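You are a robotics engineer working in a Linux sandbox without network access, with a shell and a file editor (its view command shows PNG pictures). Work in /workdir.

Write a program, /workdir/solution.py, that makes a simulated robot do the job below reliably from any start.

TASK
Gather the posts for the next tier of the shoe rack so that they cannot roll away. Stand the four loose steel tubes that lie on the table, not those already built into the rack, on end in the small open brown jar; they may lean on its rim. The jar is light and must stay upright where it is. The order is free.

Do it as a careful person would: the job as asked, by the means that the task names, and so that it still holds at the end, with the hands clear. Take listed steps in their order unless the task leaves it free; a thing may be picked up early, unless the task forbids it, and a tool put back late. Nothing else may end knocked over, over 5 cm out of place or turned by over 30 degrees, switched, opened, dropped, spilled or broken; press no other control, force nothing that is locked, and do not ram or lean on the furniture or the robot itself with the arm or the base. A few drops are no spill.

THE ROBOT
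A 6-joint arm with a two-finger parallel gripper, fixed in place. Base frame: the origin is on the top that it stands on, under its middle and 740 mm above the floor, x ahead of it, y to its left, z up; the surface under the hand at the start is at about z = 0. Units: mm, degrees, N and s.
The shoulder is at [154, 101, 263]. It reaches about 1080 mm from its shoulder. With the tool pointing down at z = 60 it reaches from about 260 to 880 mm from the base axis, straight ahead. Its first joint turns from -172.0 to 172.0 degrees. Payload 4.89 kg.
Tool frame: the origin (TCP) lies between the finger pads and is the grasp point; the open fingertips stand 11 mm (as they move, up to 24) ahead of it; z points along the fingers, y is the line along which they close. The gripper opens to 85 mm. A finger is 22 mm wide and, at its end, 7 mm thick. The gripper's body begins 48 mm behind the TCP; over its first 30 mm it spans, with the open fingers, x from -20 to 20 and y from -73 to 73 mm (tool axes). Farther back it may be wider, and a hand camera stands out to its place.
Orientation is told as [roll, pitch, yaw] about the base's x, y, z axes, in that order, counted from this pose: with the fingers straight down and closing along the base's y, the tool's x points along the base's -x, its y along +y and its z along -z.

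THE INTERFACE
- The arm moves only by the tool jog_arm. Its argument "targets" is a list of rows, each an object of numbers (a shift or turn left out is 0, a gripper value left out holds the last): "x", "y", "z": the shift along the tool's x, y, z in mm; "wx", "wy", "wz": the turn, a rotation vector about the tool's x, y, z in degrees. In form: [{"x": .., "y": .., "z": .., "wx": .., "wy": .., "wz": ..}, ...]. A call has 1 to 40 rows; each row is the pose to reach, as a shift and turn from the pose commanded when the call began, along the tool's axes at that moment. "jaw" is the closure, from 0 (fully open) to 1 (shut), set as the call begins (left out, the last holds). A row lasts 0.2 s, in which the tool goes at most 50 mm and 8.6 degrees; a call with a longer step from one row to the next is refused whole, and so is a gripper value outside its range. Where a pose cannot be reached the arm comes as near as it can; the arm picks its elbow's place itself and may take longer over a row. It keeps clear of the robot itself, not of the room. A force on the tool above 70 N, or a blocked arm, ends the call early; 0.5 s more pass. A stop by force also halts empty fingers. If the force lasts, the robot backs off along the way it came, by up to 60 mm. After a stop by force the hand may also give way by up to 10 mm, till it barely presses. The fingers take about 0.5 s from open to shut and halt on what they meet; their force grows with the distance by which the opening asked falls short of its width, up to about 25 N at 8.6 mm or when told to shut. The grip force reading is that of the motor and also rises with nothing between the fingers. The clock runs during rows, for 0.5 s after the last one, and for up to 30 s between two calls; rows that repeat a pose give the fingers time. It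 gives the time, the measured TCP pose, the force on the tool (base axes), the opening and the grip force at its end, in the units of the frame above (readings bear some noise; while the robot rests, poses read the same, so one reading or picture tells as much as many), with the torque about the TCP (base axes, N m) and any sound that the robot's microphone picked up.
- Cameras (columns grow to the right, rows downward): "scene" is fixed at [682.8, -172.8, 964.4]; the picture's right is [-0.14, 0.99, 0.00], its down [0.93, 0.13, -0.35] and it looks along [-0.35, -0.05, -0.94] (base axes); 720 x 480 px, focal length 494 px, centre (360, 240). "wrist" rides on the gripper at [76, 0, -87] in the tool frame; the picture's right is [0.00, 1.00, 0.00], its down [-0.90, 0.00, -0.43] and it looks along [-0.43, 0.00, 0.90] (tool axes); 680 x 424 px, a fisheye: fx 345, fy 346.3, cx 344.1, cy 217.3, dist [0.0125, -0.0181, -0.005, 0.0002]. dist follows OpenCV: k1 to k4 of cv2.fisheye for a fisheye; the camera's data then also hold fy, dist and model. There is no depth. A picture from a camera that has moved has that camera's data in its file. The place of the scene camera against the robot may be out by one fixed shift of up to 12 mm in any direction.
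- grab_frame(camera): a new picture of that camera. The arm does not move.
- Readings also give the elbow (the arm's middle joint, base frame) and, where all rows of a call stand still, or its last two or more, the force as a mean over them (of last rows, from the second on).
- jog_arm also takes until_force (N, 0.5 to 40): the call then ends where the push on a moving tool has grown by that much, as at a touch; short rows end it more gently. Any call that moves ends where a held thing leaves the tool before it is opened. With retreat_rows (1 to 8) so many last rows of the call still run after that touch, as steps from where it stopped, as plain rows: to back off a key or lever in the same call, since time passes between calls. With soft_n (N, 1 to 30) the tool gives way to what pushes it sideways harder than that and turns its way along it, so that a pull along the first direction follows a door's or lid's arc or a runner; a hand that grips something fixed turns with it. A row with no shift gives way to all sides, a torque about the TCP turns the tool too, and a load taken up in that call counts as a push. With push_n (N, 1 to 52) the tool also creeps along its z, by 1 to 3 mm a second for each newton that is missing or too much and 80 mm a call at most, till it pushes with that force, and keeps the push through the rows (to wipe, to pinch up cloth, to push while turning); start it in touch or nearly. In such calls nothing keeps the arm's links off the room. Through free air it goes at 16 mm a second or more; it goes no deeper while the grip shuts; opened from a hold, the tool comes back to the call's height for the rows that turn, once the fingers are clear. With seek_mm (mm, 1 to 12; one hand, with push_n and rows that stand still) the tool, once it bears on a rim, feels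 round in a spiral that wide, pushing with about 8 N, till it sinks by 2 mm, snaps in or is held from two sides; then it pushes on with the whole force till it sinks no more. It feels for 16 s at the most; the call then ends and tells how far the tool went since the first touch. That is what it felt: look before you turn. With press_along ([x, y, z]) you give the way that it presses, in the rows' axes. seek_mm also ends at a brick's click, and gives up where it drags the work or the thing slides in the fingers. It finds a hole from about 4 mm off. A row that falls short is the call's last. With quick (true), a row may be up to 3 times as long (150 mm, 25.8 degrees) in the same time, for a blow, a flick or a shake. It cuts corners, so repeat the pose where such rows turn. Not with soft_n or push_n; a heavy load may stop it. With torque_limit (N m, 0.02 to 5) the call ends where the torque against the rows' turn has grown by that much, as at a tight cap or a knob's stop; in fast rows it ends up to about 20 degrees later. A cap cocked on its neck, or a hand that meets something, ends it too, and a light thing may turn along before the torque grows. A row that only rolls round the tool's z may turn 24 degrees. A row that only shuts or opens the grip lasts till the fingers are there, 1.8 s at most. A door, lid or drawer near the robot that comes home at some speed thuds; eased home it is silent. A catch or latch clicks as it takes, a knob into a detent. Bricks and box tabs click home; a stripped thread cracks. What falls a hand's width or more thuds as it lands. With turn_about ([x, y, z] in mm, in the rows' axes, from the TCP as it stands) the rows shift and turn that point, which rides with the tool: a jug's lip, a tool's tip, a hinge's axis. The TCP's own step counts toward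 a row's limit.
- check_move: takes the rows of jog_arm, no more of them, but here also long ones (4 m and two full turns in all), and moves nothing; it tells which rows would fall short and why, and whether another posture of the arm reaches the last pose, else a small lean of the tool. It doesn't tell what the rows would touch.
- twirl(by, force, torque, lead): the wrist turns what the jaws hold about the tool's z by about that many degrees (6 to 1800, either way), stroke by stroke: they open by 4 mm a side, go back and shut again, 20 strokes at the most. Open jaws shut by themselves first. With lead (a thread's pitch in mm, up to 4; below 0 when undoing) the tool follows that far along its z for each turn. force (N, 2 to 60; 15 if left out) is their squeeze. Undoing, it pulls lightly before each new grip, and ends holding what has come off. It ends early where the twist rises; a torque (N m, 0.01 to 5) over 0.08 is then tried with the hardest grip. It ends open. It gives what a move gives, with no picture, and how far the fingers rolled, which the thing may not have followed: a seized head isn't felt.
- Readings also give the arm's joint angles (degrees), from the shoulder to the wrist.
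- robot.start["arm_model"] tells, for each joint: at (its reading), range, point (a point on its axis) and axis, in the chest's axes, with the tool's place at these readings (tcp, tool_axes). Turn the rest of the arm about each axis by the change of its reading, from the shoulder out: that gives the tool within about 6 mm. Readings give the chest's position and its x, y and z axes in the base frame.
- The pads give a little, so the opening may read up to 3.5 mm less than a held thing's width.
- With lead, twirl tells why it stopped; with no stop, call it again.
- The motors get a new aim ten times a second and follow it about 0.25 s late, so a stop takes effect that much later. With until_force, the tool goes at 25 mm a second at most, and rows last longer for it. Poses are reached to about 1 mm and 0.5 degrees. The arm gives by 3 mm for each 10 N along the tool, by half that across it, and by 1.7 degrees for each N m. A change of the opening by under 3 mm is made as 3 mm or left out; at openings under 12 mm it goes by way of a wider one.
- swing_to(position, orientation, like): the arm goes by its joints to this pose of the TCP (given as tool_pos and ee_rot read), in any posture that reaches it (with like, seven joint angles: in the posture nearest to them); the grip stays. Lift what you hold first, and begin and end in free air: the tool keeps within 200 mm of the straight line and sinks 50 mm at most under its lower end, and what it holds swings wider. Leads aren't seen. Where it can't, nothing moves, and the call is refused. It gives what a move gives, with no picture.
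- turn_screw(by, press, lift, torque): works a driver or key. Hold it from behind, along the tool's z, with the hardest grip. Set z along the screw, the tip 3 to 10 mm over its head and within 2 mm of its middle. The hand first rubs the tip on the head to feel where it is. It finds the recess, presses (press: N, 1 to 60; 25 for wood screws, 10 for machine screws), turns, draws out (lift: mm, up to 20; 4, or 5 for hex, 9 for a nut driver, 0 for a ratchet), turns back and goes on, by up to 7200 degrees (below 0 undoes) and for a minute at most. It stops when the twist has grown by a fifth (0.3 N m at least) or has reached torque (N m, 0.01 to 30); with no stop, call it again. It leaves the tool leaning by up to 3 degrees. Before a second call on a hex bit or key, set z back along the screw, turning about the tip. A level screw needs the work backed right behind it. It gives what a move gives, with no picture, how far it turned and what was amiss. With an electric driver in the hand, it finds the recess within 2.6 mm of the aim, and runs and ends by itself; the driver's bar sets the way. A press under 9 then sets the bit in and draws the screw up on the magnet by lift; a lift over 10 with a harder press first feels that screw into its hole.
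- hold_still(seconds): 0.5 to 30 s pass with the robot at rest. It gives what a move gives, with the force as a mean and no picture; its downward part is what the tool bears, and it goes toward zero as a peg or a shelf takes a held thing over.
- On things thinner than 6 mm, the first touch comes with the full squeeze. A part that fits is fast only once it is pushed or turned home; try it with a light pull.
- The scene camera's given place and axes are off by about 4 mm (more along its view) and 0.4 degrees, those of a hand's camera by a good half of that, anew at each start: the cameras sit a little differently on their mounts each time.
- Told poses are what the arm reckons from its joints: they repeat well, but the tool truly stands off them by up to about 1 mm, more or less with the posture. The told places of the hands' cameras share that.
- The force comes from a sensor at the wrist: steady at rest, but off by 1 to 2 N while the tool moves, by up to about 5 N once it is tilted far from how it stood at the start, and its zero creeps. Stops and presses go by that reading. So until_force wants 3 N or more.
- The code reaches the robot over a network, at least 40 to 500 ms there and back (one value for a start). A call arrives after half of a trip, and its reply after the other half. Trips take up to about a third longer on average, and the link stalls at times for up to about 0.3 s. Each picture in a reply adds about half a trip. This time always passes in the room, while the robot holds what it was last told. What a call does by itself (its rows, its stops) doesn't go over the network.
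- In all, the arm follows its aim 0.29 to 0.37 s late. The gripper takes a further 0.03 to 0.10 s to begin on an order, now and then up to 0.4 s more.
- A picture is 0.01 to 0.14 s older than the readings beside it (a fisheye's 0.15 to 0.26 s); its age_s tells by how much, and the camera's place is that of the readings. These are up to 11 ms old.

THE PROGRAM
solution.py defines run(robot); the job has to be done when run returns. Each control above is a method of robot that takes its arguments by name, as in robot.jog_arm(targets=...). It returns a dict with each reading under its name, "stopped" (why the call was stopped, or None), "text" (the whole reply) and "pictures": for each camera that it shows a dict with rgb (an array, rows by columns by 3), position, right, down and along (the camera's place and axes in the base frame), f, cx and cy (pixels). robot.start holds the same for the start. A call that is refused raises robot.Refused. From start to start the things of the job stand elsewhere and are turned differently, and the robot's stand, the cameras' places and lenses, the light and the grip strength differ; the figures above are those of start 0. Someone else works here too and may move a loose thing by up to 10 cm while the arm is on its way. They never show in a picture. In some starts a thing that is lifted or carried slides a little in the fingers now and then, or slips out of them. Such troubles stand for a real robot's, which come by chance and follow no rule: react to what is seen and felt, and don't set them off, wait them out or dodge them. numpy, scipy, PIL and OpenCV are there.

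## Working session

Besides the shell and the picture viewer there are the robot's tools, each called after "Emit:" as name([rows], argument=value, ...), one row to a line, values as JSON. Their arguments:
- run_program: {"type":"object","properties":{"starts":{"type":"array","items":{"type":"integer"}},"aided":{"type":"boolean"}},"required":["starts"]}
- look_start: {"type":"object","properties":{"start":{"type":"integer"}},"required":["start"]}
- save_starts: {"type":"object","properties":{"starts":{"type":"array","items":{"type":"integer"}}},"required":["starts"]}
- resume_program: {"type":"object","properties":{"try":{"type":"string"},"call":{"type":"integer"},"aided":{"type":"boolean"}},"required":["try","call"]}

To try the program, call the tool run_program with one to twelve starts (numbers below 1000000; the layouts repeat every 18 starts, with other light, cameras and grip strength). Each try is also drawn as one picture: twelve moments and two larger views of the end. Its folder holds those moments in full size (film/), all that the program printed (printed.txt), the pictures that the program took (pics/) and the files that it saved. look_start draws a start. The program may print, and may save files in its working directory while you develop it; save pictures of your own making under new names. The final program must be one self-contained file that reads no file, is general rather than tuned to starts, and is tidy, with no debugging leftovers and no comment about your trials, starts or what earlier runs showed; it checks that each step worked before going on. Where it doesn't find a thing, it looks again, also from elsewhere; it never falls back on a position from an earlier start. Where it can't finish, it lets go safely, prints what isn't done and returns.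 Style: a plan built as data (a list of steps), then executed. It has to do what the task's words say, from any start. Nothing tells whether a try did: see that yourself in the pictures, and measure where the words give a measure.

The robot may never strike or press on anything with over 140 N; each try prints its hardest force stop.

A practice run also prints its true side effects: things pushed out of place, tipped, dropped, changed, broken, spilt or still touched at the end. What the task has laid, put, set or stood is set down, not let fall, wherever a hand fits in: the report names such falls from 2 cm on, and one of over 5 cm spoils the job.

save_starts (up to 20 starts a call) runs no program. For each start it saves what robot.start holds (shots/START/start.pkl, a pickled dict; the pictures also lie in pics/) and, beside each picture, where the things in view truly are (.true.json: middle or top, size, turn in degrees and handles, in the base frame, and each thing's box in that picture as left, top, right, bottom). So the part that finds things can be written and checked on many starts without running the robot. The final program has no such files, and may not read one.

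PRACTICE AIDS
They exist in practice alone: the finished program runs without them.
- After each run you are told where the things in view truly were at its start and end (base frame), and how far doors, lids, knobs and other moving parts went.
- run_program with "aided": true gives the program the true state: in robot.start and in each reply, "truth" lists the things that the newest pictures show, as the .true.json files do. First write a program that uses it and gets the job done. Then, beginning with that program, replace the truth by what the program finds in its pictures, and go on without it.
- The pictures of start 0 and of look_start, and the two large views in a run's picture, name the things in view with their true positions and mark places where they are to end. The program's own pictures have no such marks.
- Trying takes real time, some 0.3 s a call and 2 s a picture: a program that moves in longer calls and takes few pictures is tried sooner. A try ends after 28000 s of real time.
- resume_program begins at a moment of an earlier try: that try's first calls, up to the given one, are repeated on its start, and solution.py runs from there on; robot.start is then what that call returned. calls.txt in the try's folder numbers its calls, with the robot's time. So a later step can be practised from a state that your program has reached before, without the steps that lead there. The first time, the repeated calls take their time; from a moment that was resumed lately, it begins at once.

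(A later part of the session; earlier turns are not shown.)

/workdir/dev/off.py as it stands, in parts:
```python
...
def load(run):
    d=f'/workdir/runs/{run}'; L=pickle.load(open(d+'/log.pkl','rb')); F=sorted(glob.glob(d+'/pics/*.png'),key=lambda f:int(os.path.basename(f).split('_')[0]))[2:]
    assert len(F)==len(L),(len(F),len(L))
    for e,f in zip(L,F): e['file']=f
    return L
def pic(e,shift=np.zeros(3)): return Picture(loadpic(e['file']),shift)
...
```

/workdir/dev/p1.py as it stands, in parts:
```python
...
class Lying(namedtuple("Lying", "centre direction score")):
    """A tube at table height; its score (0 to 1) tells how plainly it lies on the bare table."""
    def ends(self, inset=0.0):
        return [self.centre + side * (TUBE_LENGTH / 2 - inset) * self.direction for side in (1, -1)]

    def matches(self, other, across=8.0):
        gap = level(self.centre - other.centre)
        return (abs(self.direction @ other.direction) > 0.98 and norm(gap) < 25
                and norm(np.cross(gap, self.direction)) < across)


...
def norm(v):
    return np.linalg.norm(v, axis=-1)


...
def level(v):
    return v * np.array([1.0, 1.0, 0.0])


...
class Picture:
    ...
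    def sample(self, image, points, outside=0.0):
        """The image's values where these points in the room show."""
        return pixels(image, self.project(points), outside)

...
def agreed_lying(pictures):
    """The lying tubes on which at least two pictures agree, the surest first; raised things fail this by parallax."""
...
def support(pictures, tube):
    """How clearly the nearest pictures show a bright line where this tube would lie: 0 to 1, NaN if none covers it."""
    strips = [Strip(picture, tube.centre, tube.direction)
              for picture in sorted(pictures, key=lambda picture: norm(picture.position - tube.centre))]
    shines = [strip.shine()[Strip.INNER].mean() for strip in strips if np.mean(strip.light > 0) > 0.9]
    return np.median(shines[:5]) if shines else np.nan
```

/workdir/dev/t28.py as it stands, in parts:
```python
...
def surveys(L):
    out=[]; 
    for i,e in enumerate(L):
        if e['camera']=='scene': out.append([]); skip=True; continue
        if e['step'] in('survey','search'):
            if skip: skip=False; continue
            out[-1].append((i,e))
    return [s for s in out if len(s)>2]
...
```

```bash
cd /workdir/dev; cat > t33.py <<'E'
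from off import *
from multiprocessing import Pool
from t28 import surveys
def work(run):
    cv2.setNumThreads(1)
    L=load(run); first=None; R=[]
    for n,s in enumerate(surveys(L)):
        nxt=next((e for e in L[s[-1][0]:] if e['step']=='approach'),None)
        if nxt is None: continue
        E=[e for k,(i,e) in enumerate(s) if k==0 or norm(e['pose'][0]-s[k-1][1]['pose'][0])>5]
        PS=[pic(e,nxt['shift']) for e in E]; first=first or PS; old=[Lying(*t) for t in nxt['lying']]
        for k,t in enumerate(agreed_lying(PS)):
            line=np.linspace(*t.ends(),16); side=np.cross(Z,t.direction)
            V=[(p,o) for p in PS for o in p.lying if t.matches(o)]
            R.append(dict(run=run,n=n,k=k,tube=tuple(t),scores=[o.score for p,o in V],bare=[p.sample(p.bare,np.linspace(*o.ends(),16)).mean() for p,o in V],
              best=np.max([p.sample(p.bare,line) for p in PS],axis=0).mean(), bestfirst=np.max([p.sample(p.bare,line) for p in first],axis=0).mean(),
              sup=support(PS,t),supfirst=support(first,t),true=any(t.matches(o) for o in old),
              near=min(norm(level(t.centre-c)) for c in [nxt['jar']]+[x[0] for x in next(e for e in L if e['step']=='approach')['lying']]),files=[e['file'] for e in E],shift=nxt['shift']))
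    return R
if __name__=='__main__':
    runs=[os.path.basename(d) for d in sorted(glob.glob('/workdir/runs/01[1345]_*'))]
    R=sum(Pool(2).map(work,runs,1),[]); pickle.dump(R,open('/tmp/r.pkl','wb'))
E
time python t33.py; cat > t34.py <<'E'
from off import *
R=pickle.load(open('/tmp/r.pkl','rb'))
for r in R:
    b=np.median(r['bare']); r['b']=b
    if (r['true'] and b<.75) or (not r['true'] and b>.15): print(r['run'][9:],r['n'],r['k'],r['tube'][0][:2].round(),r['true'],'b%.2f best%.2f/%.2f sup%.2f/%.2f near%.0f'%(b,r['best'],r['bestfirst'],r['sup'],r['supfirst'],r['near']),np.round(r['bare'],1))
E
python t34.py
```

```text
108 0 0 [ 550. -298.] True b0.00 best0.94/0.94 sup1.00/1.00 near0 [0.  0.6 0.  0.  0.4 0.1 0.  0. ]
108 0 1 [578. -58.] True b0.00 best0.62/0.62 sup1.00/1.00 near0 [0.  0.  0.1 0.  0.6 0.  0.  0. ]
108 0 2 [535. -15.] True b0.00 best0.18/0.18 sup1.00/1.00 near0 [0.1 0.  0.  0.2 0.  0. ]
108 0 3 [ 621. -101.] True b0.03 best0.38/0.38 sup1.00/1.00 near0 [0.1 0.  0.  0.1]
109 0 0 [597. 127.] True b0.00 best0.94/0.94 sup1.00/1.00 near1 [0.  0.  0.  0.  0.9 0.3 0. ]
109 0 1 [386. 318.] True b0.00 best0.00/0.00 sup1.00/1.00 near0 [0. 0. 0. 0. 0. 0. 0.]
109 0 2 [447. 318.] True b0.00 best0.44/0.44 sup1.00/1.00 near0 [0.  0.  0.  0.  0.4 0.  0.1]
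109 0 3 [507. 317.] True b0.00 best0.19/0.19 sup1.00/1.00 near0 [0.1 0.  0.1 0.  0. ]
109 1 0 [508. 317.] True b0.00 best0.44/0.19 sup1.00/1.00 near1 [0.1 0.  0.  0.  0.3]
109 2 0 [508. 316.] True b0.00 best0.44/0.19 sup1.00/1.00 near2 [0.  0.  0.4 0.  0.  0.  0. ]
110 0 0 [580. -58.] True b0.50 best1.00/1.00 sup1.00/1.00 near0 [0.2 0.2 1.  0.6 0.5]
110 0 1 [ 622. -100.] True b0.42 best1.00/1.00 sup1.00/1.00 near0 [0.6 0.1 1.  0.4 0.2]
110 0 2 [537. -15.] True b0.19 best1.00/1.00 sup1.00/1.00 near0 [0.2 0.  1.  0.2 0. ]
110 0 3 [ 553. -298.] True b0.56 best0.69/0.69 sup0.85/0.85 near0 [0.6 0.  0.6]
111 0 0 [ 552. -299.] True b0.03 best0.43/0.43 sup0.98/0.98 near1 [0.  0.2 0.  0.  0.3]
111 0 1 [580. -59.] True b0.00 best0.04/0.04 sup1.00/1.00 near0 [0. 0. 0. 0.]
111 0 2 [ 622. -101.] True b0.00 best0.12/0.12 sup1.00/1.00 near0 [0.1 0.  0.  0. ]
111 0 3 [537. -16.] True b0.00 best0.00/0.00 sup1.00/1.00 near0 [0. 0.]
112 0 0 [ 624. -100.] True b0.00 best0.22/0.22 sup1.00/1.00 near0 [0.  0.  0.  0.2 0.  0.  0. ]
112 0 1 [ 553. -298.] True b0.00 best0.94/0.94 sup1.00/1.00 near0 [0. 0. 0. 0. 0. 0.]
112 0 2 [581. -58.] True b0.00 best0.25/0.25 sup1.00/1.00 near0 [0.  0.  0.2 0.  0. ]
112 0 3 [539. -15.] True b0.00 best0.06/0.06 sup1.00/1.00 near0 [0.  0.  0.1 0. ]
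113 0 0 [586. -66.] True b0.20 best1.00/1.00 sup1.00/1.00 near0 [0.  1.  0.2 0.  1.  1.  0.6 0.  0. ]
113 0 1 [ 515. -263.] True b0.06 best0.94/0.94 sup1.00/1.00 near0 [0.  0.9 0.6 0.  0.9 0.1 0.  0. ]
113 0 2 [544. -23.] True b0.50 best1.00/1.00 sup1.00/1.00 near0 [0.7 0.8 0.2 0.4 0.6 1.  0.  0. ]
113 0 3 [502.  19.] True b0.05 best0.74/0.74 sup1.00/1.00 near0 [0.  0.1 0.  0.7 0. ]
114 0 0 [ 300. -177.] True b0.00 best0.31/0.31 sup0.99/0.99 near0 [0.  0.  0.  0.3 0.2 0. ]
114 0 1 [ 391. -368.] True b0.03 best0.50/0.50 sup1.00/1.00 near0 [0.5 0.1 0.  0.  0.2 0. ]
114 0 2 [ 451. -366.] True b0.00 best0.44/0.44 sup1.00/1.00 near0 [0.  0.1 0.  0.  0. ]
114 0 3 [ 512. -366.] True b0.00 best0.00/0.00 sup1.00/1.00 near0 [0. 0. 0.]
115 0 0 [ 551. -297.] True b0.07 best0.94/0.94 sup1.00/1.00 near0 [0.  0.9 0.  0.1 0.2 0.9 0. ]
115 0 1 [ 620. -100.] True b0.19 best1.00/1.00 sup1.00/1.00 near0 [0.6 0.2 0.2 0.1 0.1 1. ]
115 0 2 [578. -58.] True b0.28 best1.00/1.00 sup1.00/1.00 near0 [0.2 0.4 0.  0.5]
115 0 3 [535. -15.] True b0.03 best0.19/0.19 sup1.00/1.00 near0 [0.1 0.  0.1 0. ]
116 0 0 [500.  26.] True b0.00 best0.01/0.01 sup1.00/1.00 near0 [0. 0. 0. 0. 0. 0. 0. 0.]
116 0 1 [543. -17.] True b0.00 best1.00/1.00 sup1.00/1.00 near0 [0.4 0.  0.  0.  0.  1.  0.  1. ]
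116 0 2 [585. -60.] True b0.00 best1.00/1.00 sup1.00/1.00 near0 [0.  0.  0.  0.  1.  0.7 0.1]
116 0 3 [ 515. -259.] True b0.00 best0.19/0.19 sup1.00/1.00 near0 [0.  0.  0.  0.  0.2]
117 0 0 [154. 677.] True b0.06 best0.44/0.44 sup1.00/1.00 near0 [0.  0.1 0.4 0.1 0.  0.1 0.1]
117 0 1 [197. 720.] True b0.14 best1.00/1.00 sup1.00/1.00 near0 [0.1 0.7 0.  0.2 0.1 1. ]
117 0 2 [239. 763.] True b0.20 best0.62/0.62 sup1.00/1.00 near0 [0.  0.2 0.2 0.3]
117 0 3 [437. 693.] True b0.00 best0.36/0.36 sup0.83/0.83 near0 [0. 0. 0.]
118 0 0 [ 620. -100.] True b0.23 best1.00/1.00 sup1.00/1.00 near0 [0.7 0.3 0.  0.2 0.8 0.1]
118 0 1 [ 549. -297.] True b0.00 best0.94/0.94 sup1.00/1.00 near0 [0.  0.  0.  0.9 0.9]
118 0 2 [534. -16.] True b0.06 best0.25/0.25 sup1.00/1.00 near0 [0.  0.1 0.1 0.  0.1]
118 0 3 [577. -58.] True b0.15 best0.81/0.81 sup1.00/1.00 near0 [0.1 0.2 0.8 0.1]
118 1 0 [621. -98.] True b0.02 best0.19/1.00 sup1.00/1.00 near2 [0.  0.  0.1 0. ]
119 0 0 [601. 128.] True b0.00 best0.36/0.36 sup1.00/1.00 near0 [0.  0.1 0.2 0.  0. ]
119 0 1 [510. 318.] True b0.31 best1.00/1.00 sup1.00/1.00 near0 [0.5 0.  0.3 1.  0. ]
119 0 2 [450. 317.] True b0.00 best0.81/0.81 sup1.00/1.00 near0 [0.  0.  0.8]
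119 0 3 [390. 318.] True b0.00 best0.25/0.25 sup1.00/1.00 near0 [0.  0.  0.2]
120 0 0 [ 622. -100.] True b0.47 best1.00/1.00 sup1.00/1.00 near0 [0.  0.4 0.  0.7 1.  1.  0.5 0.4]
120 0 1 [579. -57.] True b0.15 best1.00/1.00 sup1.00/1.00 near0 [0.  0.  0.  1.  1.  1.  0.  0.3]
120 0 2 [536. -15.] True b0.00 best1.00/1.00 sup1.00/1.00 near0 [0. 0. 0. 0. 1. 0. 0.]
120 0 3 [ 552. -298.] True b0.00 best0.88/0.88 sup1.00/1.00 near0 [0.  0.  0.1 0.  0.  0. ]
121 0 0 [580. -57.] True b0.00 best0.51/0.51 sup1.00/1.00 near0 [0.  0.  0.  0.  0.3 0.3 0.1]
121 0 1 [ 622. -100.] True b0.00 best0.41/0.41 sup1.00/1.00 near0 [0.2 0.  0.  0.1 0.  0. ]
121 0 2 [ 550. -297.] True b0.03 best0.94/0.94 sup0.99/0.99 near0 [0.  0.  0.1 0.2 0.9 0. ]
121 0 3 [537. -14.] True b0.00 best0.00/0.00 sup1.00/1.00 near0 [0. 0. 0. 0. 0.]
121 1 0 [622. -99.] True b0.00 best1.00/0.41 sup1.00/1.00 near1 [0.  0.  0.8 0.  1.  0.  0. ]
122 0 0 [157. 678.] True b0.13 best0.44/0.44 sup1.00/1.00 near0 [0.  0.2 0.2 0.1 0.1 0.  0.3]
122 0 1 [242. 764.] True b0.16 best1.00/1.00 sup1.00/1.00 near0 [1.  0.2 0.  0.  0.1 1. ]
122 0 2 [199. 721.] True b0.48 best1.00/1.00 sup1.00/1.00 near0 [1.  0.1 0.6 0.1 0.4 1. ]
122 0 3 [442. 693.] True b0.44 best0.94/0.94 sup1.00/1.00 near0 [0.9 0.  0.  0.9]
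123 0 0 [622. -99.] True b0.48 best1.00/1.00 sup1.00/1.00 near0 [0.  1.  0.8 0.1 1.  0.2]
123 0 1 [ 552. -297.] True b0.00 best0.99/0.99 sup1.00/1.00 near0 [0.  0.  0.6 0.  0. ]
123 0 2 [579. -57.] True b0.22 best0.69/0.69 sup1.00/1.00 near0 [0.2 0.  0.7 0.2]
123 0 3 [536. -14.] True b0.00 best0.25/0.25 sup0.59/0.59 near0 [0.1 0.  0. ]
124 0 0 [503.  20.] True b0.00 best0.66/0.66 sup1.00/1.00 near0 [0.  0.  0.4 0.6 0.  0. ]
124 0 1 [545. -22.] True b0.19 best0.75/0.75 sup1.00/1.00 near0 [0.4 0.2 0.5 0.  0. ]
124 0 2 [ 519. -262.] True b0.00 best0.55/0.55 sup0.93/0.93 near0 [0.  0.  0.  0.6]
124 0 3 [588. -64.] True b0.26 best1.00/1.00 sup1.00/1.00 near1 [0.1 1.  0.4 0. ]
124 1 0 [586. -64.] True b0.05 best0.68/1.00 sup1.00/1.00 near1 [0.  0.2 0.  0.4 0. ]
124 1 1 [544. -22.] True b0.05 best0.13/0.75 sup1.00/1.00 near1 [0.1 0.  0.  0.1 0.1]
124 1 2 [503.  21.] True b0.00 best0.12/0.69 sup1.00/1.00 near1 [0.1 0.  0.  0.1 0. ]
124 2 0 [501.  21.] True b0.00 best0.00/0.62 sup1.00/1.00 near2 [0.  0.  0.  0.1 0.  0. ]
124 2 1 [482. -98.] True b0.00 best0.69/1.00 sup1.00/0.02 near98 [0.  0.1 0.7 0.  0. ]
125 0 0 [ 517. -264.] True b0.00 best0.12/0.12 sup1.00/1.00 near0 [0.  0.  0.1 0.  0.  0.  0.  0.  0.  0. ]
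125 0 1 [587. -65.] True b0.00 best0.00/0.00 sup1.00/1.00 near0 [0. 0. 0. 0. 0.]
125 0 2 [545. -25.] True b0.00 best0.50/0.50 sup1.00/1.00 near0 [0.5 0.  0.  0. ]
125 0 3 [503.  20.] True b0.00 best0.00/0.00 sup1.00/1.00 near0 [0. 0. 0.]
125 1 0 [586. -67.] True b0.00 best0.06/0.00 sup1.00/1.00 near2 [0.  0.  0.  0.  0.1]
125 1 1 [544. -23.] True b0.00 best0.00/0.50 sup1.00/1.00 near2 [0. 0. 0. 0.]
125 1 2 [502.  20.] True b0.00 best0.00/0.00 sup1.00/1.00 near1 [0. 0. 0. 0.]
125 2 0 [502.  21.] True b0.00 best0.00/0.00 sup1.00/1.00 near2 [0. 0. 0. 0. 0. 0.]
125 2 1 [ 416. -266.] True b0.00 best0.06/1.00 sup1.00/0.02 near102 [0.  0.  0.  0.1 0. ]
126 0 0 [578. -57.] True b0.00 best0.30/0.30 sup1.00/1.00 near0 [0.  0.  0.1 0.  0.  0.  0.  0.2 0.  0. ]
126 0 1 [621. -99.] True b0.00 best0.18/0.18 sup1.00/1.00 near0 [0.  0.  0.  0.  0.  0.  0.1 0.1 0.  0. ]
126 0 2 [536. -14.] True b0.00 best0.06/0.06 sup1.00/1.00 near0 [0.  0.  0.  0.  0.  0.  0.  0.  0.1]
126 0 3 [ 551. -297.] True b0.00 best0.88/0.88 sup1.00/1.00 near0 [0. 0. 0. 0. 0. 0. 0.]
126 1 0 [534. -16.] True b0.00 best0.38/0.00 sup1.00/1.00 near3 [0.  0.  0.  0.  0.4 0.  0.  0. ]
126 1 1 [617. -99.] True b0.13 best1.00/0.12 sup1.00/1.00 near4 [0.1 0.  1.  0.2 0.8 0.1 0.1]
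126 1 2 [576. -58.] True b0.19 best0.88/0.36 sup1.00/1.00 near3 [0.3 0.  0.7 0.8 0.  0.1]
126 2 0 [ 526. -131.] True b0.00 best0.44/0.89 sup1.00/0.01 near91 [0.  0.  0.1 0.  0.  0.3 0. ]
126 2 1 [536. -14.] True b0.00 best0.06/0.06 sup1.00/1.00 near0 [0. 0. 0. 0. 0. 0.]
127 0 0 [511. 320.] True b0.31 best1.00/1.00 sup1.00/1.00 near0 [0.  0.  0.  0.8 1.  0.6 1.  0. ]
127 0 1 [451. 320.] True b0.00 best1.00/1.00 sup1.00/1.00 near0 [0.  0.  0.  0.  1.  0.2 1.  0. ]
127 0 2 [391. 319.] True b0.00 best0.62/0.62 sup1.00/1.00 near0 [0.  0.  0.  0.  0.  0.6 0. ]
127 0 3 [601. 130.] True b0.00 best0.94/0.94 sup1.00/1.00 near0 [0.  0.  0.  0.  0.4 0. ]
127 1 0 [511. 319.] True b0.00 best0.06/1.00 sup1.00/1.00 near1 [0. 0. 0. 0. 0. 0.]
127 1 1 [451. 320.] True b0.00 best0.00/1.00 sup1.00/1.00 near1 [0. 0. 0. 0. 0. 0.]
127 1 2 [391. 318.] True b0.00 best0.00/0.62 sup1.00/1.00 near1 [0. 0. 0. 0.]
127 2 0 [511. 320.] True b0.25 best1.00/1.00 sup1.00/1.00 near0 [0.1 0.  0.7 0.4 1.  1.  0.  0. ]
127 2 1 [441. 239.] True b0.00 best1.00/1.00 sup1.00/0.28 near81 [0.  0.  0.5 0.5 0.  0. ]
128 0 0 [538. -12.] True b0.00 best0.19/0.19 sup1.00/1.00 near0 [0.1 0.  0.  0.  0.1 0.  0.  0. ]
128 0 1 [623. -98.] True b0.00 best1.00/1.00 sup1.00/1.00 near0 [0. 0. 0. 1. 0. 0. 0.]
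128 0 2 [580. -55.] True b0.00 best1.00/1.00 sup1.00/1.00 near0 [0. 0. 0. 1. 0. 0. 0.]
128 0 3 [ 552. -295.] True b0.00 best0.06/0.06 sup0.96/0.96 near0 [0.1 0.  0.  0.  0. ]
128 1 0 [623. -98.] True b0.00 best1.00/1.00 sup1.00/1.00 near0 [1.  0.  0.  0.8 0.  0.8 0. ]
128 1 1 [581. -56.] True b0.00 best0.72/1.00 sup1.00/1.00 near1 [0.3 0.  0.1 0.6 0.  0.  0. ]
128 1 2 [ 552. -296.] True b0.00 best0.12/0.06 sup0.60/0.96 near1 [0. 0.]
128 2 0 [527. -72.] True b0.00 best0.00/1.00 sup1.00/0.07 near56 [0. 0. 0. 0.]
128 2 1 [622. -99.] True b0.03 best0.18/1.00 sup1.00/1.00 near1 [0.1 0.1 0.  0. ]
129 0 0 [621. -98.] True b0.44 best1.00/1.00 sup1.00/1.00 near0 [1.  0.  1.  0.  0.8 0.4 0.  0.1 1. ]
129 0 1 [535. -12.] True b0.00 best1.00/1.00 sup1.00/1.00 near0 [1.  0.  0.2 0.  0.  0.  0.  0.6 0.1]
129 0 2 [578. -55.] True b0.25 best1.00/1.00 sup1.00/1.00 near1 [1.  0.  1.  0.  0.  0.  0.5 1. ]
129 0 3 [ 551. -295.] True b0.00 best0.35/0.35 sup1.00/1.00 near0 [0.  0.  0.  0.3]
129 1 0 [621. -97.] True b0.41 best1.00/1.00 sup1.00/1.00 near1 [1.  0.  0.1 0.2 1.  1.  0.1 0.7 0.6 0.2]
129 1 1 [579. -55.] True b0.56 best1.00/1.00 sup1.00/1.00 near1 [0.7 0.1 0.  1.  1.  0.  0.1 0.6 0.8]
129 1 2 [536. -13.] True b0.06 best0.39/1.00 sup1.00/1.00 near1 [0.1 0.  0.4 0.1 0.1 0.  0.1 0. ]
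129 2 0 [ 621. -100.] True b0.31 best1.00/1.00 sup1.00/1.00 near2 [1.  0.1 0.2 0.  0.4 1. ]
129 2 1 [ 498. -185.] True b0.00 best0.75/1.00 sup1.00/0.05 near122 [0.  0.  0.  0.  0.2]
130 0 0 [ 552. -295.] True b0.00 best0.94/0.94 sup1.00/1.00 near0 [0.  0.9 0.  0.  0.2 0.  0.5]
130 0 1 [622. -99.] True b0.19 best0.93/0.93 sup1.00/1.00 near0 [0.  0.4 0.3 0.  0.  0.6 0.2]
130 0 2 [579. -56.] True b0.00 best0.69/0.69 sup1.00/1.00 near0 [0.3 0.4 0.  0.  0. ]
130 0 3 [536. -14.] True b0.06 best0.12/0.12 sup1.00/1.00 near0 [0.1 0.1 0.1]
130 1 0 [579. -56.] True b0.06 best1.00/0.69 sup1.00/1.00 near1 [0.  0.1 0.1 0.8 0.4 1.  0. ]
130 1 1 [537. -14.] True b0.00 best0.19/0.12 sup1.00/1.00 near1 [0. 0. 0. 0. 0.]
130 1 2 [621. -99.] True b0.31 best0.91/0.94 sup1.00/1.00 near1 [0.  0.1 0.6 0.6]
130 1 3 [ 381. -449.] True b0.00 best0.36/1.00 sup0.84/0.07 near70 [0. 0. 0.]
130 2 1 [535. -13.] True b0.01 best0.25/0.12 sup1.00/1.00 near1 [0.  0.2 0.  0. ]
130 2 3 [ 360. -465.] True b0.00 best0.00/0.86 sup0.71/0.03 near67 [0. 0.]
130 3 0 [537. -13.] True b0.12 best0.60/0.12 sup1.00/1.00 near1 [0.2 0.1 0.  0.3 0.3 0. ]
130 3 1 [578. -56.] True b0.70 best1.00/0.69 sup1.00/1.00 near1 [1.  0.1 0.4 1.  1.  0.4]
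130 3 2 [ 387. -314.] True b0.01 best0.24/0.94 sup1.00/0.05 near112 [0.  0.2 0. ]
130 4 0 [ 269. -335.] True b0.00 best0.06/1.00 sup1.00/0.08 near91 [0.  0.1 0.  0.1 0. ]
130 4 1 [577. -57.] True b0.53 best1.00/0.68 sup1.00/1.00 near2 [0.1 1.  0.  1. ]
130 4 2 [537. -14.] True b0.00 best0.31/0.12 sup0.92/1.00 near1 [0.1 0.  0. ]
130 5 0 [ 472. -205.] True b0.19 best0.44/1.00 sup1.00/0.06 near121 [0.2 0.2 0.  0.2 0.  0.  0.2]
130 5 1 [537. -13.] True b0.00 best0.06/0.12 sup1.00/1.00 near1 [0.  0.  0.  0.1 0. ]
130 6 0 [ 472. -205.] True b0.00 best0.62/1.00 sup0.98/0.06 near121 [0.  0.  0.  0.6 0. ]
130 6 1 [536. -14.] True b0.00 best0.01/0.12 sup1.00/1.00 near0 [0. 0. 0. 0.]
130 7 0 [ 455. -220.] True b0.00 best0.62/1.00 sup1.00/0.05 near123 [0.1 0.  0.  0.  0.  0.1]
130 7 1 [537. -13.] True b0.00 best0.00/0.12 sup1.00/1.00 near1 [0. 0. 0. 0.]
130 8 0 [ 472. -318.] True b0.00 best0.54/1.00 sup1.00/0.04 near84 [0.  0.1 0.  0.  0.5 0.  0. ]
130 9 0 [ 445. -527.] True b0.00 best0.06/1.00 sup0.97/0.06 near171 [0.  0.  0.1 0. ]
131 0 0 [542. -22.] True b0.06 best1.00/1.00 sup1.00/1.00 near0 [0.  0.1 0.  0.  1.  1.  1. ]
131 0 1 [500.  21.] True b0.00 best1.00/1.00 sup1.00/1.00 near0 [0.  0.  0.  0.  0.  0.4 0.7]
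131 0 2 [586. -65.] True b0.00 best1.00/1.00 sup1.00/1.00 near0 [0. 0. 0. 0. 1. 1. 1.]
131 0 3 [ 515. -261.] True b0.00 best0.94/0.94 sup1.00/1.00 near0 [0.  0.  0.3 0.  0.9]
131 1 0 [587. -64.] True b0.00 best1.00/1.00 sup1.00/1.00 near1 [0.  0.  0.  1.  0.  0.1 0.  0. ]
131 1 1 [500.  22.] True b0.00 best0.06/1.00 sup1.00/1.00 near1 [0.  0.  0.1 0.  0.  0.  0.  0. ]
131 1 2 [543. -21.] True b0.00 best1.00/1.00 sup1.00/1.00 near1 [0.  0.  0.1 1.  0.  0.  0.  0. ]
131 1 3 [ 494. -188.] True b0.00 best0.12/0.62 sup1.00/0.02 near39 [0. 0. 0. 0.]
131 2 0 [543. -23.] True b0.05 best1.00/1.00 sup1.00/1.00 near1 [0.  0.2 0.  1.  0. ]
131 2 1 [586. -66.] True b0.13 best1.00/1.00 sup1.00/1.00 near1 [0.1 0.3 0.1 1.  0. ]
131 2 2 [500.  21.] True b0.00 best0.38/1.00 sup1.00/1.00 near0 [0.1 0.  0.  0. ]
131 2 3 [319.  28.] True b0.00 best0.00/0.25 sup1.00/0.02 near181 [0. 0. 0. 0.]
131 3 0 [484. -80.] True b0.00 best0.75/1.00 sup1.00/0.49 near83 [0.  0.  0.  0.6 0. ]
131 3 1 [501.  21.] True b0.00 best0.88/1.00 sup1.00/1.00 near2 [0.5 0.  0.  0.6 0. ]
131 3 4 [320.  26.] True b0.00 best0.00/0.25 sup1.00/0.03 near180 [0. 0. 0. 0. 0.]
131 4 0 [503.  19.] True b0.00 best0.08/1.00 sup1.00/0.99 near4 [0. 0. 0. 0.]
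131 4 1 [ 464. -100.] True b0.00 best0.06/1.00 sup1.00/0.28 near63 [0.  0.  0.  0.2]
131 5 0 [500.  19.] True b0.06 best0.19/1.00 sup0.89/1.00 near2 [0.  0.1 0.1]
131 5 1 [768. 207.] True b0.00 best0.00/0.00 sup0.16/0.09 near321 [0. 0. 0.]
131 5 2 [ 460. -101.] True b0.26 best0.51/1.00 sup0.22/0.25 near62 [0.3 0.2]
131 6 0 [494.  14.] True b0.00 best0.15/1.00 sup1.00/1.00 near9 [0.1 0.  0.  0.1 0.  0.1 0. ]
131 6 1 [321.  28.] True b0.00 best0.04/0.25 sup1.00/0.03 near179 [0.  0.  0.  0.1 0.  0.  0.  0. ]
131 7 0 [453. -29.] True b0.00 best0.67/0.69 sup1.00/0.05 near68 [0.  0.  0.  0.5 0.6 0.  0. ]
131 7 2 [321.  27.] True b0.00 best0.00/0.25 sup1.00/0.03 near179 [0. 0. 0. 0. 0.]
131 8 0 [ 514. -145.] True b0.00 best0.69/1.00 sup1.00/0.01 near55 [0.  0.7 0.2 0.  0.  0. ]
131 9 0 [ 480. -104.] True b0.00 best0.44/0.87 sup1.00/0.02 near62 [0.  0.  0.4 0.  0.  0. ]
131 9 2 [513.  86.] False b0.16 best0.19/0.19 sup0.91/0.92 near66 [0.2 0.1]
132 0 0 [ 391. -370.] True b0.00 best0.24/0.24 sup1.00/1.00 near0 [0.  0.  0.3 0.  0.  0.  0. ]
132 0 1 [ 451. -370.] True b0.00 best0.12/0.12 sup1.00/1.00 near0 [0.  0.  0.1 0.  0.  0. ]
132 0 2 [ 300. -180.] True b0.00 best0.38/0.38 sup0.95/0.95 near0 [0.  0.  0.4 0.  0.3 0. ]
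132 0 3 [ 511. -370.] True b0.00 best0.00/0.00 sup1.00/1.00 near0 [0. 0. 0.]
132 1 0 [ 452. -368.] True b0.00 best0.12/0.12 sup1.00/1.00 near3 [0.  0.1 0.  0.  0.  0.  0.  0. ]
132 1 1 [ 512. -368.] True b0.00 best0.05/0.00 sup1.00/1.00 near2 [0.  0.1 0.  0.  0.  0.  0.  0. ]
132 1 2 [ 392. -368.] True b0.00 best0.19/0.25 sup1.00/1.00 near2 [0.  0.1 0.  0.1 0.  0.  0. ]
132 1 3 [523. -66.] True b0.00 best0.00/0.99 sup1.00/0.01 near115 [0. 0. 0. 0. 0.]
132 2 0 [ 453. -369.] True b0.00 best0.37/0.12 sup1.00/1.00 near2 [0.  0.  0.  0.4 0.  0.  0. ]
132 2 1 [ 513. -369.] True b0.00 best0.00/0.00 sup1.00/1.00 near2 [0. 0. 0. 0. 0. 0. 0.]
132 2 2 [ 391. -370.] True b0.00 best0.12/0.25 sup1.00/1.00 near1 [0.  0.  0.1 0. ]
132 2 4 [ 552. -387.] True b0.00 best0.00/0.00 sup1.00/0.99 near45 [0.  0.1 0. ]
132 3 0 [ 450. -345.] True b0.01 best1.00/0.25 sup1.00/0.89 near25 [0.  0.  0.  0.  0.  0.1 0.7 1. ]
132 3 1 [ 392. -368.] True b0.06 best1.00/0.25 sup1.00/1.00 near2 [0.  0.1 0.1 0.  0.  1.  0.6]
132 3 2 [ 569. -129.] True b0.00 best0.00/1.00 sup0.90/0.01 near183 [0. 0. 0.]
132 4 0 [ 450. -347.] True b0.00 best0.00/0.25 sup1.00/0.92 near23 [0. 0. 0. 0. 0. 0. 0.]
132 4 1 [ 391. -369.] True b0.00 best0.00/0.25 sup1.00/1.00 near1 [0.  0.  0.  0.1 0.  0.  0. ]
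132 4 2 [594.  15.] True b0.00 best0.12/1.00 sup0.65/0.00 near72 [0. 0.]
132 5 0 [ 390. -368.] True b0.00 best0.00/0.25 sup1.00/1.00 near1 [0. 0. 0. 0. 0.]
132 5 1 [480.   7.] True b0.00 best0.00/1.00 sup0.95/0.01 near67 [0. 0. 0.]
132 6 0 [ 391. -369.] True b0.00 best0.00/0.26 sup1.00/1.00 near1 [0. 0. 0. 0. 0.]
132 6 1 [479.   9.] True b0.00 best0.00/1.00 sup0.85/0.00 near67 [0. 0. 0. 0.]
132 7 0 [453.  50.] True b0.00 best0.00/0.94 sup0.84/0.01 near79 [0. 0. 0.]
132 8 0 [453.  49.] True b0.00 best0.00/0.94 sup1.00/0.01 near78 [0. 0. 0. 0. 0. 0.]
132 9 0 [512. -11.] True b0.00 best0.00/1.00 sup1.00/0.00 near66 [0. 0. 0. 0. 0.]
132 10 0 [511. -12.] True b0.00 best0.00/1.00 sup1.00/0.00 near67 [0. 0. 0. 0. 0. 0.]
133 0 0 [ 552. -297.] True b0.00 best0.94/0.94 sup1.00/1.00 near0 [0.  0.5 0.7 0.  0.  0.9 0. ]
133 0 1 [621. -99.] True b0.06 best0.19/0.19 sup1.00/1.00 near0 [0.1 0.1 0.  0.  0.1 0.1]
133 0 2 [578. -57.] True b0.16 best0.50/0.50 sup1.00/1.00 near0 [0.  0.  0.3 0.4]
133 0 3 [535. -14.] True b0.00 best0.12/0.12 sup0.99/0.99 near0 [0.1 0.  0.  0. ]
133 1 0 [ 460. -416.] True b0.00 best0.62/1.00 sup0.96/0.04 near79 [0.  0.  0.1 0.  0.6 0.  0.  0.1]
133 1 1 [534. -15.] True b0.00 best0.31/0.12 sup1.00/0.99 near2 [0.1 0.1 0.  0.  0.3 0.  0. ]
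133 1 2 [577. -58.] True b0.00 best0.61/0.51 sup1.00/1.00 near1 [0.6 0.  0.  0.  0.3 0.  0.1]
133 1 3 [ 621. -100.] True b0.00 best0.62/0.19 sup1.00/1.00 near1 [0.2 0.  0.  0.  0.4 0. ]
133 2 0 [534. -13.] True b0.00 best0.38/0.12 sup1.00/0.98 near2 [0.  0.  0.4 0.  0.2 0. ]
133 2 1 [577. -56.] True b0.22 best0.96/0.50 sup1.00/1.00 near1 [0.4 0.  0.2 0.8 0. ]
133 2 2 [ 619. -100.] True b0.00 best0.88/0.19 sup1.00/1.00 near3 [0.  0.1 0.  0.7 0. ]
133 2 3 [ 457. -459.] True b0.12 best0.25/1.00 sup0.69/0.04 near97 [0.  0.2]
133 3 0 [577. -56.] True b0.12 best1.00/0.50 sup0.99/1.00 near1 [0.7 0.  0.  1.  0.  0.2]
133 3 1 [535. -14.] True b0.00 best0.09/0.12 sup1.00/0.99 near1 [0.  0.  0.1 0.  0. ]
133 3 2 [ 556. -182.] True b0.00 best0.06/1.00 sup0.85/0.06 near105 [0.  0.  0.1]
133 4 0 [578. -56.] True b0.00 best1.00/0.50 sup1.00/1.00 near1 [0.4 0.  0.  0.  0.  1. ]
133 4 1 [534. -13.] True b0.00 best0.17/0.12 sup1.00/0.99 near1 [0.1 0.  0.  0.  0.  0. ]
133 4 2 [ 413. -455.] True b0.00 best0.12/1.00 sup0.96/0.01 near66 [0. 0.]
133 5 0 [576. -56.] True b0.11 best0.93/0.51 sup1.00/1.00 near2 [0.2 0.  0.6 0. ]
133 5 1 [534. -13.] True b0.01 best0.62/0.12 sup1.00/0.99 near1 [0.1 0.  0. ]
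133 5 2 [ 415. -453.] True b0.00 best0.00/1.00 sup1.00/0.01 near65 [0. 0. 0.]
133 6 0 [534. -14.] True b0.00 best0.00/0.12 sup1.00/0.99 near2 [0. 0. 0. 0. 0.]
133 6 1 [545. -89.] True b0.00 best0.35/0.56 sup1.00/0.78 near45 [0.1 0.  0.  0. ]
133 7 0 [ 519. -117.] True b0.00 best0.38/0.62 sup1.00/0.51 near84 [0.  0.  0.  0.  0.4 0. ]
133 7 1 [533. -13.] True b0.00 best0.08/0.12 sup1.00/0.97 near2 [0.  0.  0.  0.  0.1 0. ]
133 8 0 [ 451. -384.] True b0.00 best0.12/0.95 sup0.52/0.01 near67 [0. 0.]
133 9 0 [ 480. -348.] True b0.00 best1.00/1.00 sup1.00/0.02 near89 [0.  0.  0.  1.  0.  0.1]
135 0 0 [153. 676.] True b0.00 best0.38/0.38 sup1.00/1.00 near0 [0.  0.  0.3 0.1 0.  0. ]
135 0 1 [195. 719.] True b0.00 best0.38/0.38 sup1.00/1.00 near0 [0.2 0.  0.  0.1 0.  0. ]
135 0 2 [238. 762.] True b0.00 best0.37/0.37 sup1.00/1.00 near0 [0. 0. 0. 0. 0.]
135 0 3 [435. 693.] True b0.00 best0.00/0.00 sup0.79/0.79 near0 [0. 0. 0.]
135 0 4 [ 76. 700.] False b0.25 best0.25/0.25 sup0.67/0.67 near81 [0.2 0.2]
135 1 0 [240. 763.] True b0.31 best1.00/0.32 sup1.00/1.00 near3 [0.7 0.4 0.  0.1 0.1 1.  0.2 0.7]
135 1 1 [198. 720.] True b0.10 best1.00/0.39 sup1.00/1.00 near3 [1.  0.  0.  0.  0.3 1.  0.2 0. ]
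135 1 2 [438. 693.] True b0.00 best0.95/0.00 sup0.96/0.79 near3 [0.  0.  0.  0.2 0.9 0. ]
135 1 3 [296. 531.] True b0.00 best0.75/0.88 sup0.99/0.02 near203 [0.  0.  0.  0.5 0. ]
135 2 0 [435. 692.] True b0.00 best0.16/0.00 sup1.00/0.79 near1 [0.  0.  0.  0.  0.2 0. ]
135 2 1 [194. 719.] True b0.00 best1.00/0.45 sup1.00/1.00 near1 [1. 0. 0. 0. 0. 0.]
135 2 2 [296. 530.] True b0.00 best0.00/0.88 sup1.00/0.02 near204 [0. 0. 0. 0. 0.]
135 2 3 [237. 761.] True b0.04 best1.00/0.38 sup1.00/1.00 near1 [1.  0.1 0.  0. ]
135 3 0 [438. 692.] True b0.00 best0.88/0.00 sup1.00/0.79 near4 [0.  0.  0.  0.  0.9 0.9]
135 3 1 [197. 721.] True b0.00 best0.00/0.38 sup1.00/1.00 near3 [0. 0. 0. 0. 0.]
135 3 2 [241. 763.] True b0.00 best0.31/0.31 sup1.00/1.00 near3 [0.  0.  0.  0.  0.3]
135 3 3 [292. 530.] True b0.00 best0.03/0.88 sup0.99/0.02 near202 [0. 0. 0. 0.]
135 4 0 [439. 692.] True b0.06 best0.94/0.00 sup0.98/0.79 near4 [0.  0.1 0.  0.  0.4 0.9]
135 4 1 [198. 719.] True b0.00 best0.00/0.43 sup1.00/1.00 near3 [0. 0. 0. 0. 0.]
135 4 2 [241. 762.] True b0.00 best0.12/0.31 sup1.00/1.00 near3 [0.  0.  0.  0.  0.2]
135 4 3 [298. 530.] True b0.00 best0.00/0.88 sup1.00/0.02 near205 [0. 0. 0. 0.]
135 5 0 [438. 694.] True b0.00 best0.88/0.00 sup1.00/0.79 near3 [0.4 0.  0.  0.  0.  0.3 0.9 0. ]
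135 5 1 [239. 763.] True b0.00 best0.09/0.37 sup1.00/1.00 near2 [0.  0.  0.  0.  0.2 0. ]
135 5 2 [198. 721.] True b0.00 best0.27/0.38 sup1.00/1.00 near3 [0.3 0.  0.  0.  0. ]
135 5 3 [234. 520.] True b0.00 best0.00/0.50 sup1.00/0.04 near176 [0. 0. 0. 0. 0. 0. 0.]
135 6 0 [437. 695.] True b0.00 best0.60/0.00 sup1.00/0.75 near3 [0.6 0.  0.  0.  0.  0.1 0. ]
135 6 1 [239. 764.] True b0.00 best1.00/0.37 sup1.00/1.00 near3 [1. 0. 0. 0. 0. 0. 1.]
135 6 2 [196. 721.] True b0.00 best0.68/0.50 sup1.00/1.00 near3 [0.7 0.  0.  0.  0.  0. ]
135 6 3 [232. 521.] True b0.00 best0.00/0.50 sup1.00/0.04 near174 [0. 0. 0. 0. 0. 0.]
135 7 0 [438. 695.] True b0.00 best0.88/0.00 sup1.00/0.74 near4 [0.8 0.  0.  0.  0.4 0. ]
135 7 1 [240. 764.] True b0.00 best0.01/0.34 sup0.82/1.00 near3 [0. 0. 0. 0. 0.]
135 7 2 [197. 722.] True b0.00 best0.53/0.40 sup0.76/1.00 near4 [0.1 0.  0.  0.  0. ]
135 7 3 [231. 521.] True b0.00 best0.00/0.50 sup1.00/0.04 near174 [0. 0. 0. 0. 0. 0.]
135 8 0 [196. 718.] True b0.03 best0.10/0.38 sup1.00/1.00 near1 [0.  0.  0.  0.1 0.1]
135 8 1 [238. 762.] True b0.00 best0.25/0.37 sup1.00/1.00 near0 [0.  0.  0.  0.2 0. ]
135 8 2 [442. 295.] True b0.00 best0.00/0.69 sup0.94/0.01 near134 [0. 0. 0.]
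135 9 0 [238. 763.] True b0.00 best1.00/0.38 sup1.00/1.00 near1 [0.  0.  0.  0.2 0.  0.  0.2 0.  0.  0. ]
135 9 1 [197. 720.] True b0.00 best0.56/0.38 sup1.00/1.00 near2 [0.  0.  0.  0.  0.1 0.4 0. ]
135 10 0 [198. 721.] True b0.00 best0.62/0.38 sup1.00/1.00 near3 [0.  0.  0.  0.  0.3 0.  0.1]
135 10 1 [241. 763.] True b0.00 best0.05/0.32 sup1.00/1.00 near3 [0.  0.  0.1 0.  0.  0. ]
135 10 2 [-52. 347.] True b0.00 best0.00/0.00 sup0.13/0.25 near361 [0. 0.]
135 11 0 [198. 721.] True b0.08 best1.00/0.38 sup1.00/1.00 near3 [0.4 0.  0.2 0.  0.  1.  0.  0.  0.1 0.5 1. ]
135 11 1 [238. 764.] True b0.06 best0.50/0.38 sup1.00/1.00 near3 [0.  0.  0.1 0.1 0.  0.  0.1 0.3 0.1 0.1]
135 11 2 [-246.  607.] True b0.00 best0.06/0.00 sup0.16/nan near405 [0. 0.]
135 12 0 [348. 506.] True b0.06 best0.50/1.00 sup0.73/0.01 near192 [0.1 0.  0.1]
135 12 1 [-18. 816.] True b0.00 best0.00/0.00 sup0.64/0.13 near221 [0. 0.]
135 13 0 [348. 499.] True b0.00 best0.25/1.00 sup1.00/0.01 near185 [0.  0.  0.  0.  0.  0.  0.3 0. ]
137 0 0 [389. 318.] True b0.00 best0.69/0.69 sup1.00/1.00 near0 [0.5 0.3 0.  0.  0.  0.  0.  0.  0.  0. ]
137 0 1 [450. 318.] True b0.00 best0.85/0.85 sup1.00/1.00 near0 [0.2 0.3 0.  0.  0.  0.8 0.  0. ]
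137 0 2 [510. 319.] True b0.00 best0.13/0.13 sup1.00/1.00 near0 [0.1 0.  0.  0.  0.1 0.  0. ]
137 0 3 [599. 131.] True b0.00 best0.25/0.25 sup0.54/0.54 near1 [0. 0.]
137 1 0 [452. 318.] True b0.00 best0.50/0.88 sup1.00/0.98 near2 [0.  0.1 0.  0.5 0.  0.  0. ]
137 1 1 [512. 318.] True b0.11 best0.89/0.13 sup1.00/1.00 near2 [0.  0.2 0.  0.  0.6 0.4]
137 1 2 [391. 318.] True b0.00 best0.06/0.69 sup1.00/1.00 near2 [0.1 0.  0.  0.  0.  0. ]
137 1 3 [485. 131.] True b0.00 best0.44/1.00 sup1.00/0.01 near57 [0. 0. 0. 0. 0.]
137 2 0 [391. 318.] True b0.00 best0.28/0.69 sup1.00/1.00 near2 [0.1 0.  0.  0.2 0.  0.  0. ]
137 2 1 [451. 319.] True b0.12 best0.59/0.88 sup1.00/0.98 near1 [0.2 0.  0.2 0.1 0.1 0.1 0.3]
137 2 2 [511. 319.] True b0.06 best1.00/0.17 sup1.00/1.00 near1 [0.  0.  1.  0.5 0.  1.  0.1]
137 2 3 [499.  91.] True b0.00 best0.25/1.00 sup1.00/0.00 near53 [0. 0. 0. 0. 0.]
137 3 0 [451. 319.] True b0.00 best0.31/0.87 sup1.00/0.98 near1 [0.  0.1 0.  0.  0.  0.  0.2]
137 3 1 [391. 318.] True b0.00 best0.47/0.69 sup1.00/1.00 near2 [0.1 0.  0.  0.  0.4 0.  0. ]
137 3 2 [511. 318.] True b0.25 best1.00/0.12 sup1.00/1.00 near1 [0.  0.  0.  0.8 0.3 1.  0.2]
137 3 3 [498.  91.] True b0.00 best0.23/1.00 sup1.00/0.00 near53 [0.  0.  0.  0.1 0. ]
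137 4 0 [387. 319.] True b0.03 best0.50/0.69 sup0.98/1.00 near2 [0.1 0.5 0.  0.  0.2 0.  0.1 0. ]
137 4 1 [448. 319.] True b0.19 best1.00/0.81 sup1.00/1.00 near3 [0.1 1.  0.4 0.  0.5 0.2 0.2 0.1]
137 4 2 [509. 298.] True b0.00 best1.00/0.31 sup0.90/0.29 near20 [0.  1.  0.2 0.  0.8 0.  0.  0. ]
real	7m25.820s
user	14m4.557s
sys	0m4.405s
```

```bash
cd /workdir/dev; cat > t34.py <<'E'
from off import *
R=pickle.load(open('/tmp/r.pkl','rb'))
for r in R:
    c=r['tube'][0]
    if r['true'] and r['near']>215: r['true']=False
    if not r['true'] and r['sup']>.95 and r['supfirst']<.05 and r['near']<200 and r['n']: r['true']=True
    s=np.array(r['scores']); r['med']=np.median(s); r['second']=np.sort(s)[-2] if len(s)>1 else 0; r['mean']=s.mean(); r['votes']=len(s)
F=[r for r in R if r['n']==0]
for k in ('med','second','mean'):
    print(k,'true',np.sort([r[k] for r in F if r['true']])[:5].round(2).tolist(),'false',np.sort([r[k] for r in F if not r['true']])[-7:].round(2).tolist())
G=[r for r in R if r['n']>0 and r['near']<300]
def ok(r): return r['med']>.8 or (r['sup']>.5 and r['supfirst']<.4*r['sup']) or r['near']<15
for r in G:
    if ok(r)!=r['true']: print(r['run'][9:],r['n'],r['k'],r['tube'][0][:2].round(),r['true'],'sup%.2f/%.2f near%.0f'%(r['sup'],r['supfirst'],r['near']),np.round(r['scores'],1))
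E
python t34.py
```

```text
med true [0.94, 1.0, 1.0, 1.0, 1.0] false [0.71, 0.78, 0.84, 0.85, 0.93, 0.95, 0.99]
second true [0.94, 1.0, 1.0, 1.0, 1.0] false [0.66, 0.69, 0.81, 0.84, 0.9, 0.93, 0.99]
mean true [0.88, 0.9, 0.91, 0.91, 0.91] false [0.71, 0.75, 0.77, 0.78, 0.81, 0.85, 0.95]
121 1 2 [792. 140.] False sup0.78/0.06 near290 [0.3 0.5]
129 1 4 [785. 141.] False sup1.00/0.05 near285 [0.4 0.4]
131 1 5 [751. 173.] False sup0.99/0.65 near285 [1.  1.  0.5]
131 6 2 [743. 178.] False sup0.43/0.05 near283 [0.9 0.8]
131 6 4 [634. 201.] False sup0.65/0.00 near225 [0.6 0.6]
131 7 3 [634. 200.] False sup0.72/0.21 near223 [0.6 0.6]
131 8 2 [634. 200.] False sup0.66/0.15 near224 [0.6 0.6]
131 9 1 [735. 152.] False sup0.23/0.72 near259 [0.9 1.  1. ]
131 9 3 [638. 198.] False sup0.68/0.02 near224 [0.6 0.6]
132 2 4 [ 552. -387.] True sup1.00/0.99 near45 [0.4 1.  0.8]
133 3 3 [786. 148.] False sup0.00/0.03 near292 [0.9 1.  0.8]
135 11 3 [ 13. 944.] False sup0.84/0.04 near290 [0.5 0.5]
135 12 1 [-18. 816.] False sup0.64/0.13 near221 [0.6 0.6]
137 3 4 [349. 349.] False sup0.87/0.82 near50 [0.7 0.9]
137 4 3 [453. 615.] False sup1.00/0.00 near297 [1.  0.5 0.7]
137 4 4 [350. 353.] False sup0.93/0.92 near52 [0.8 0.9]
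```

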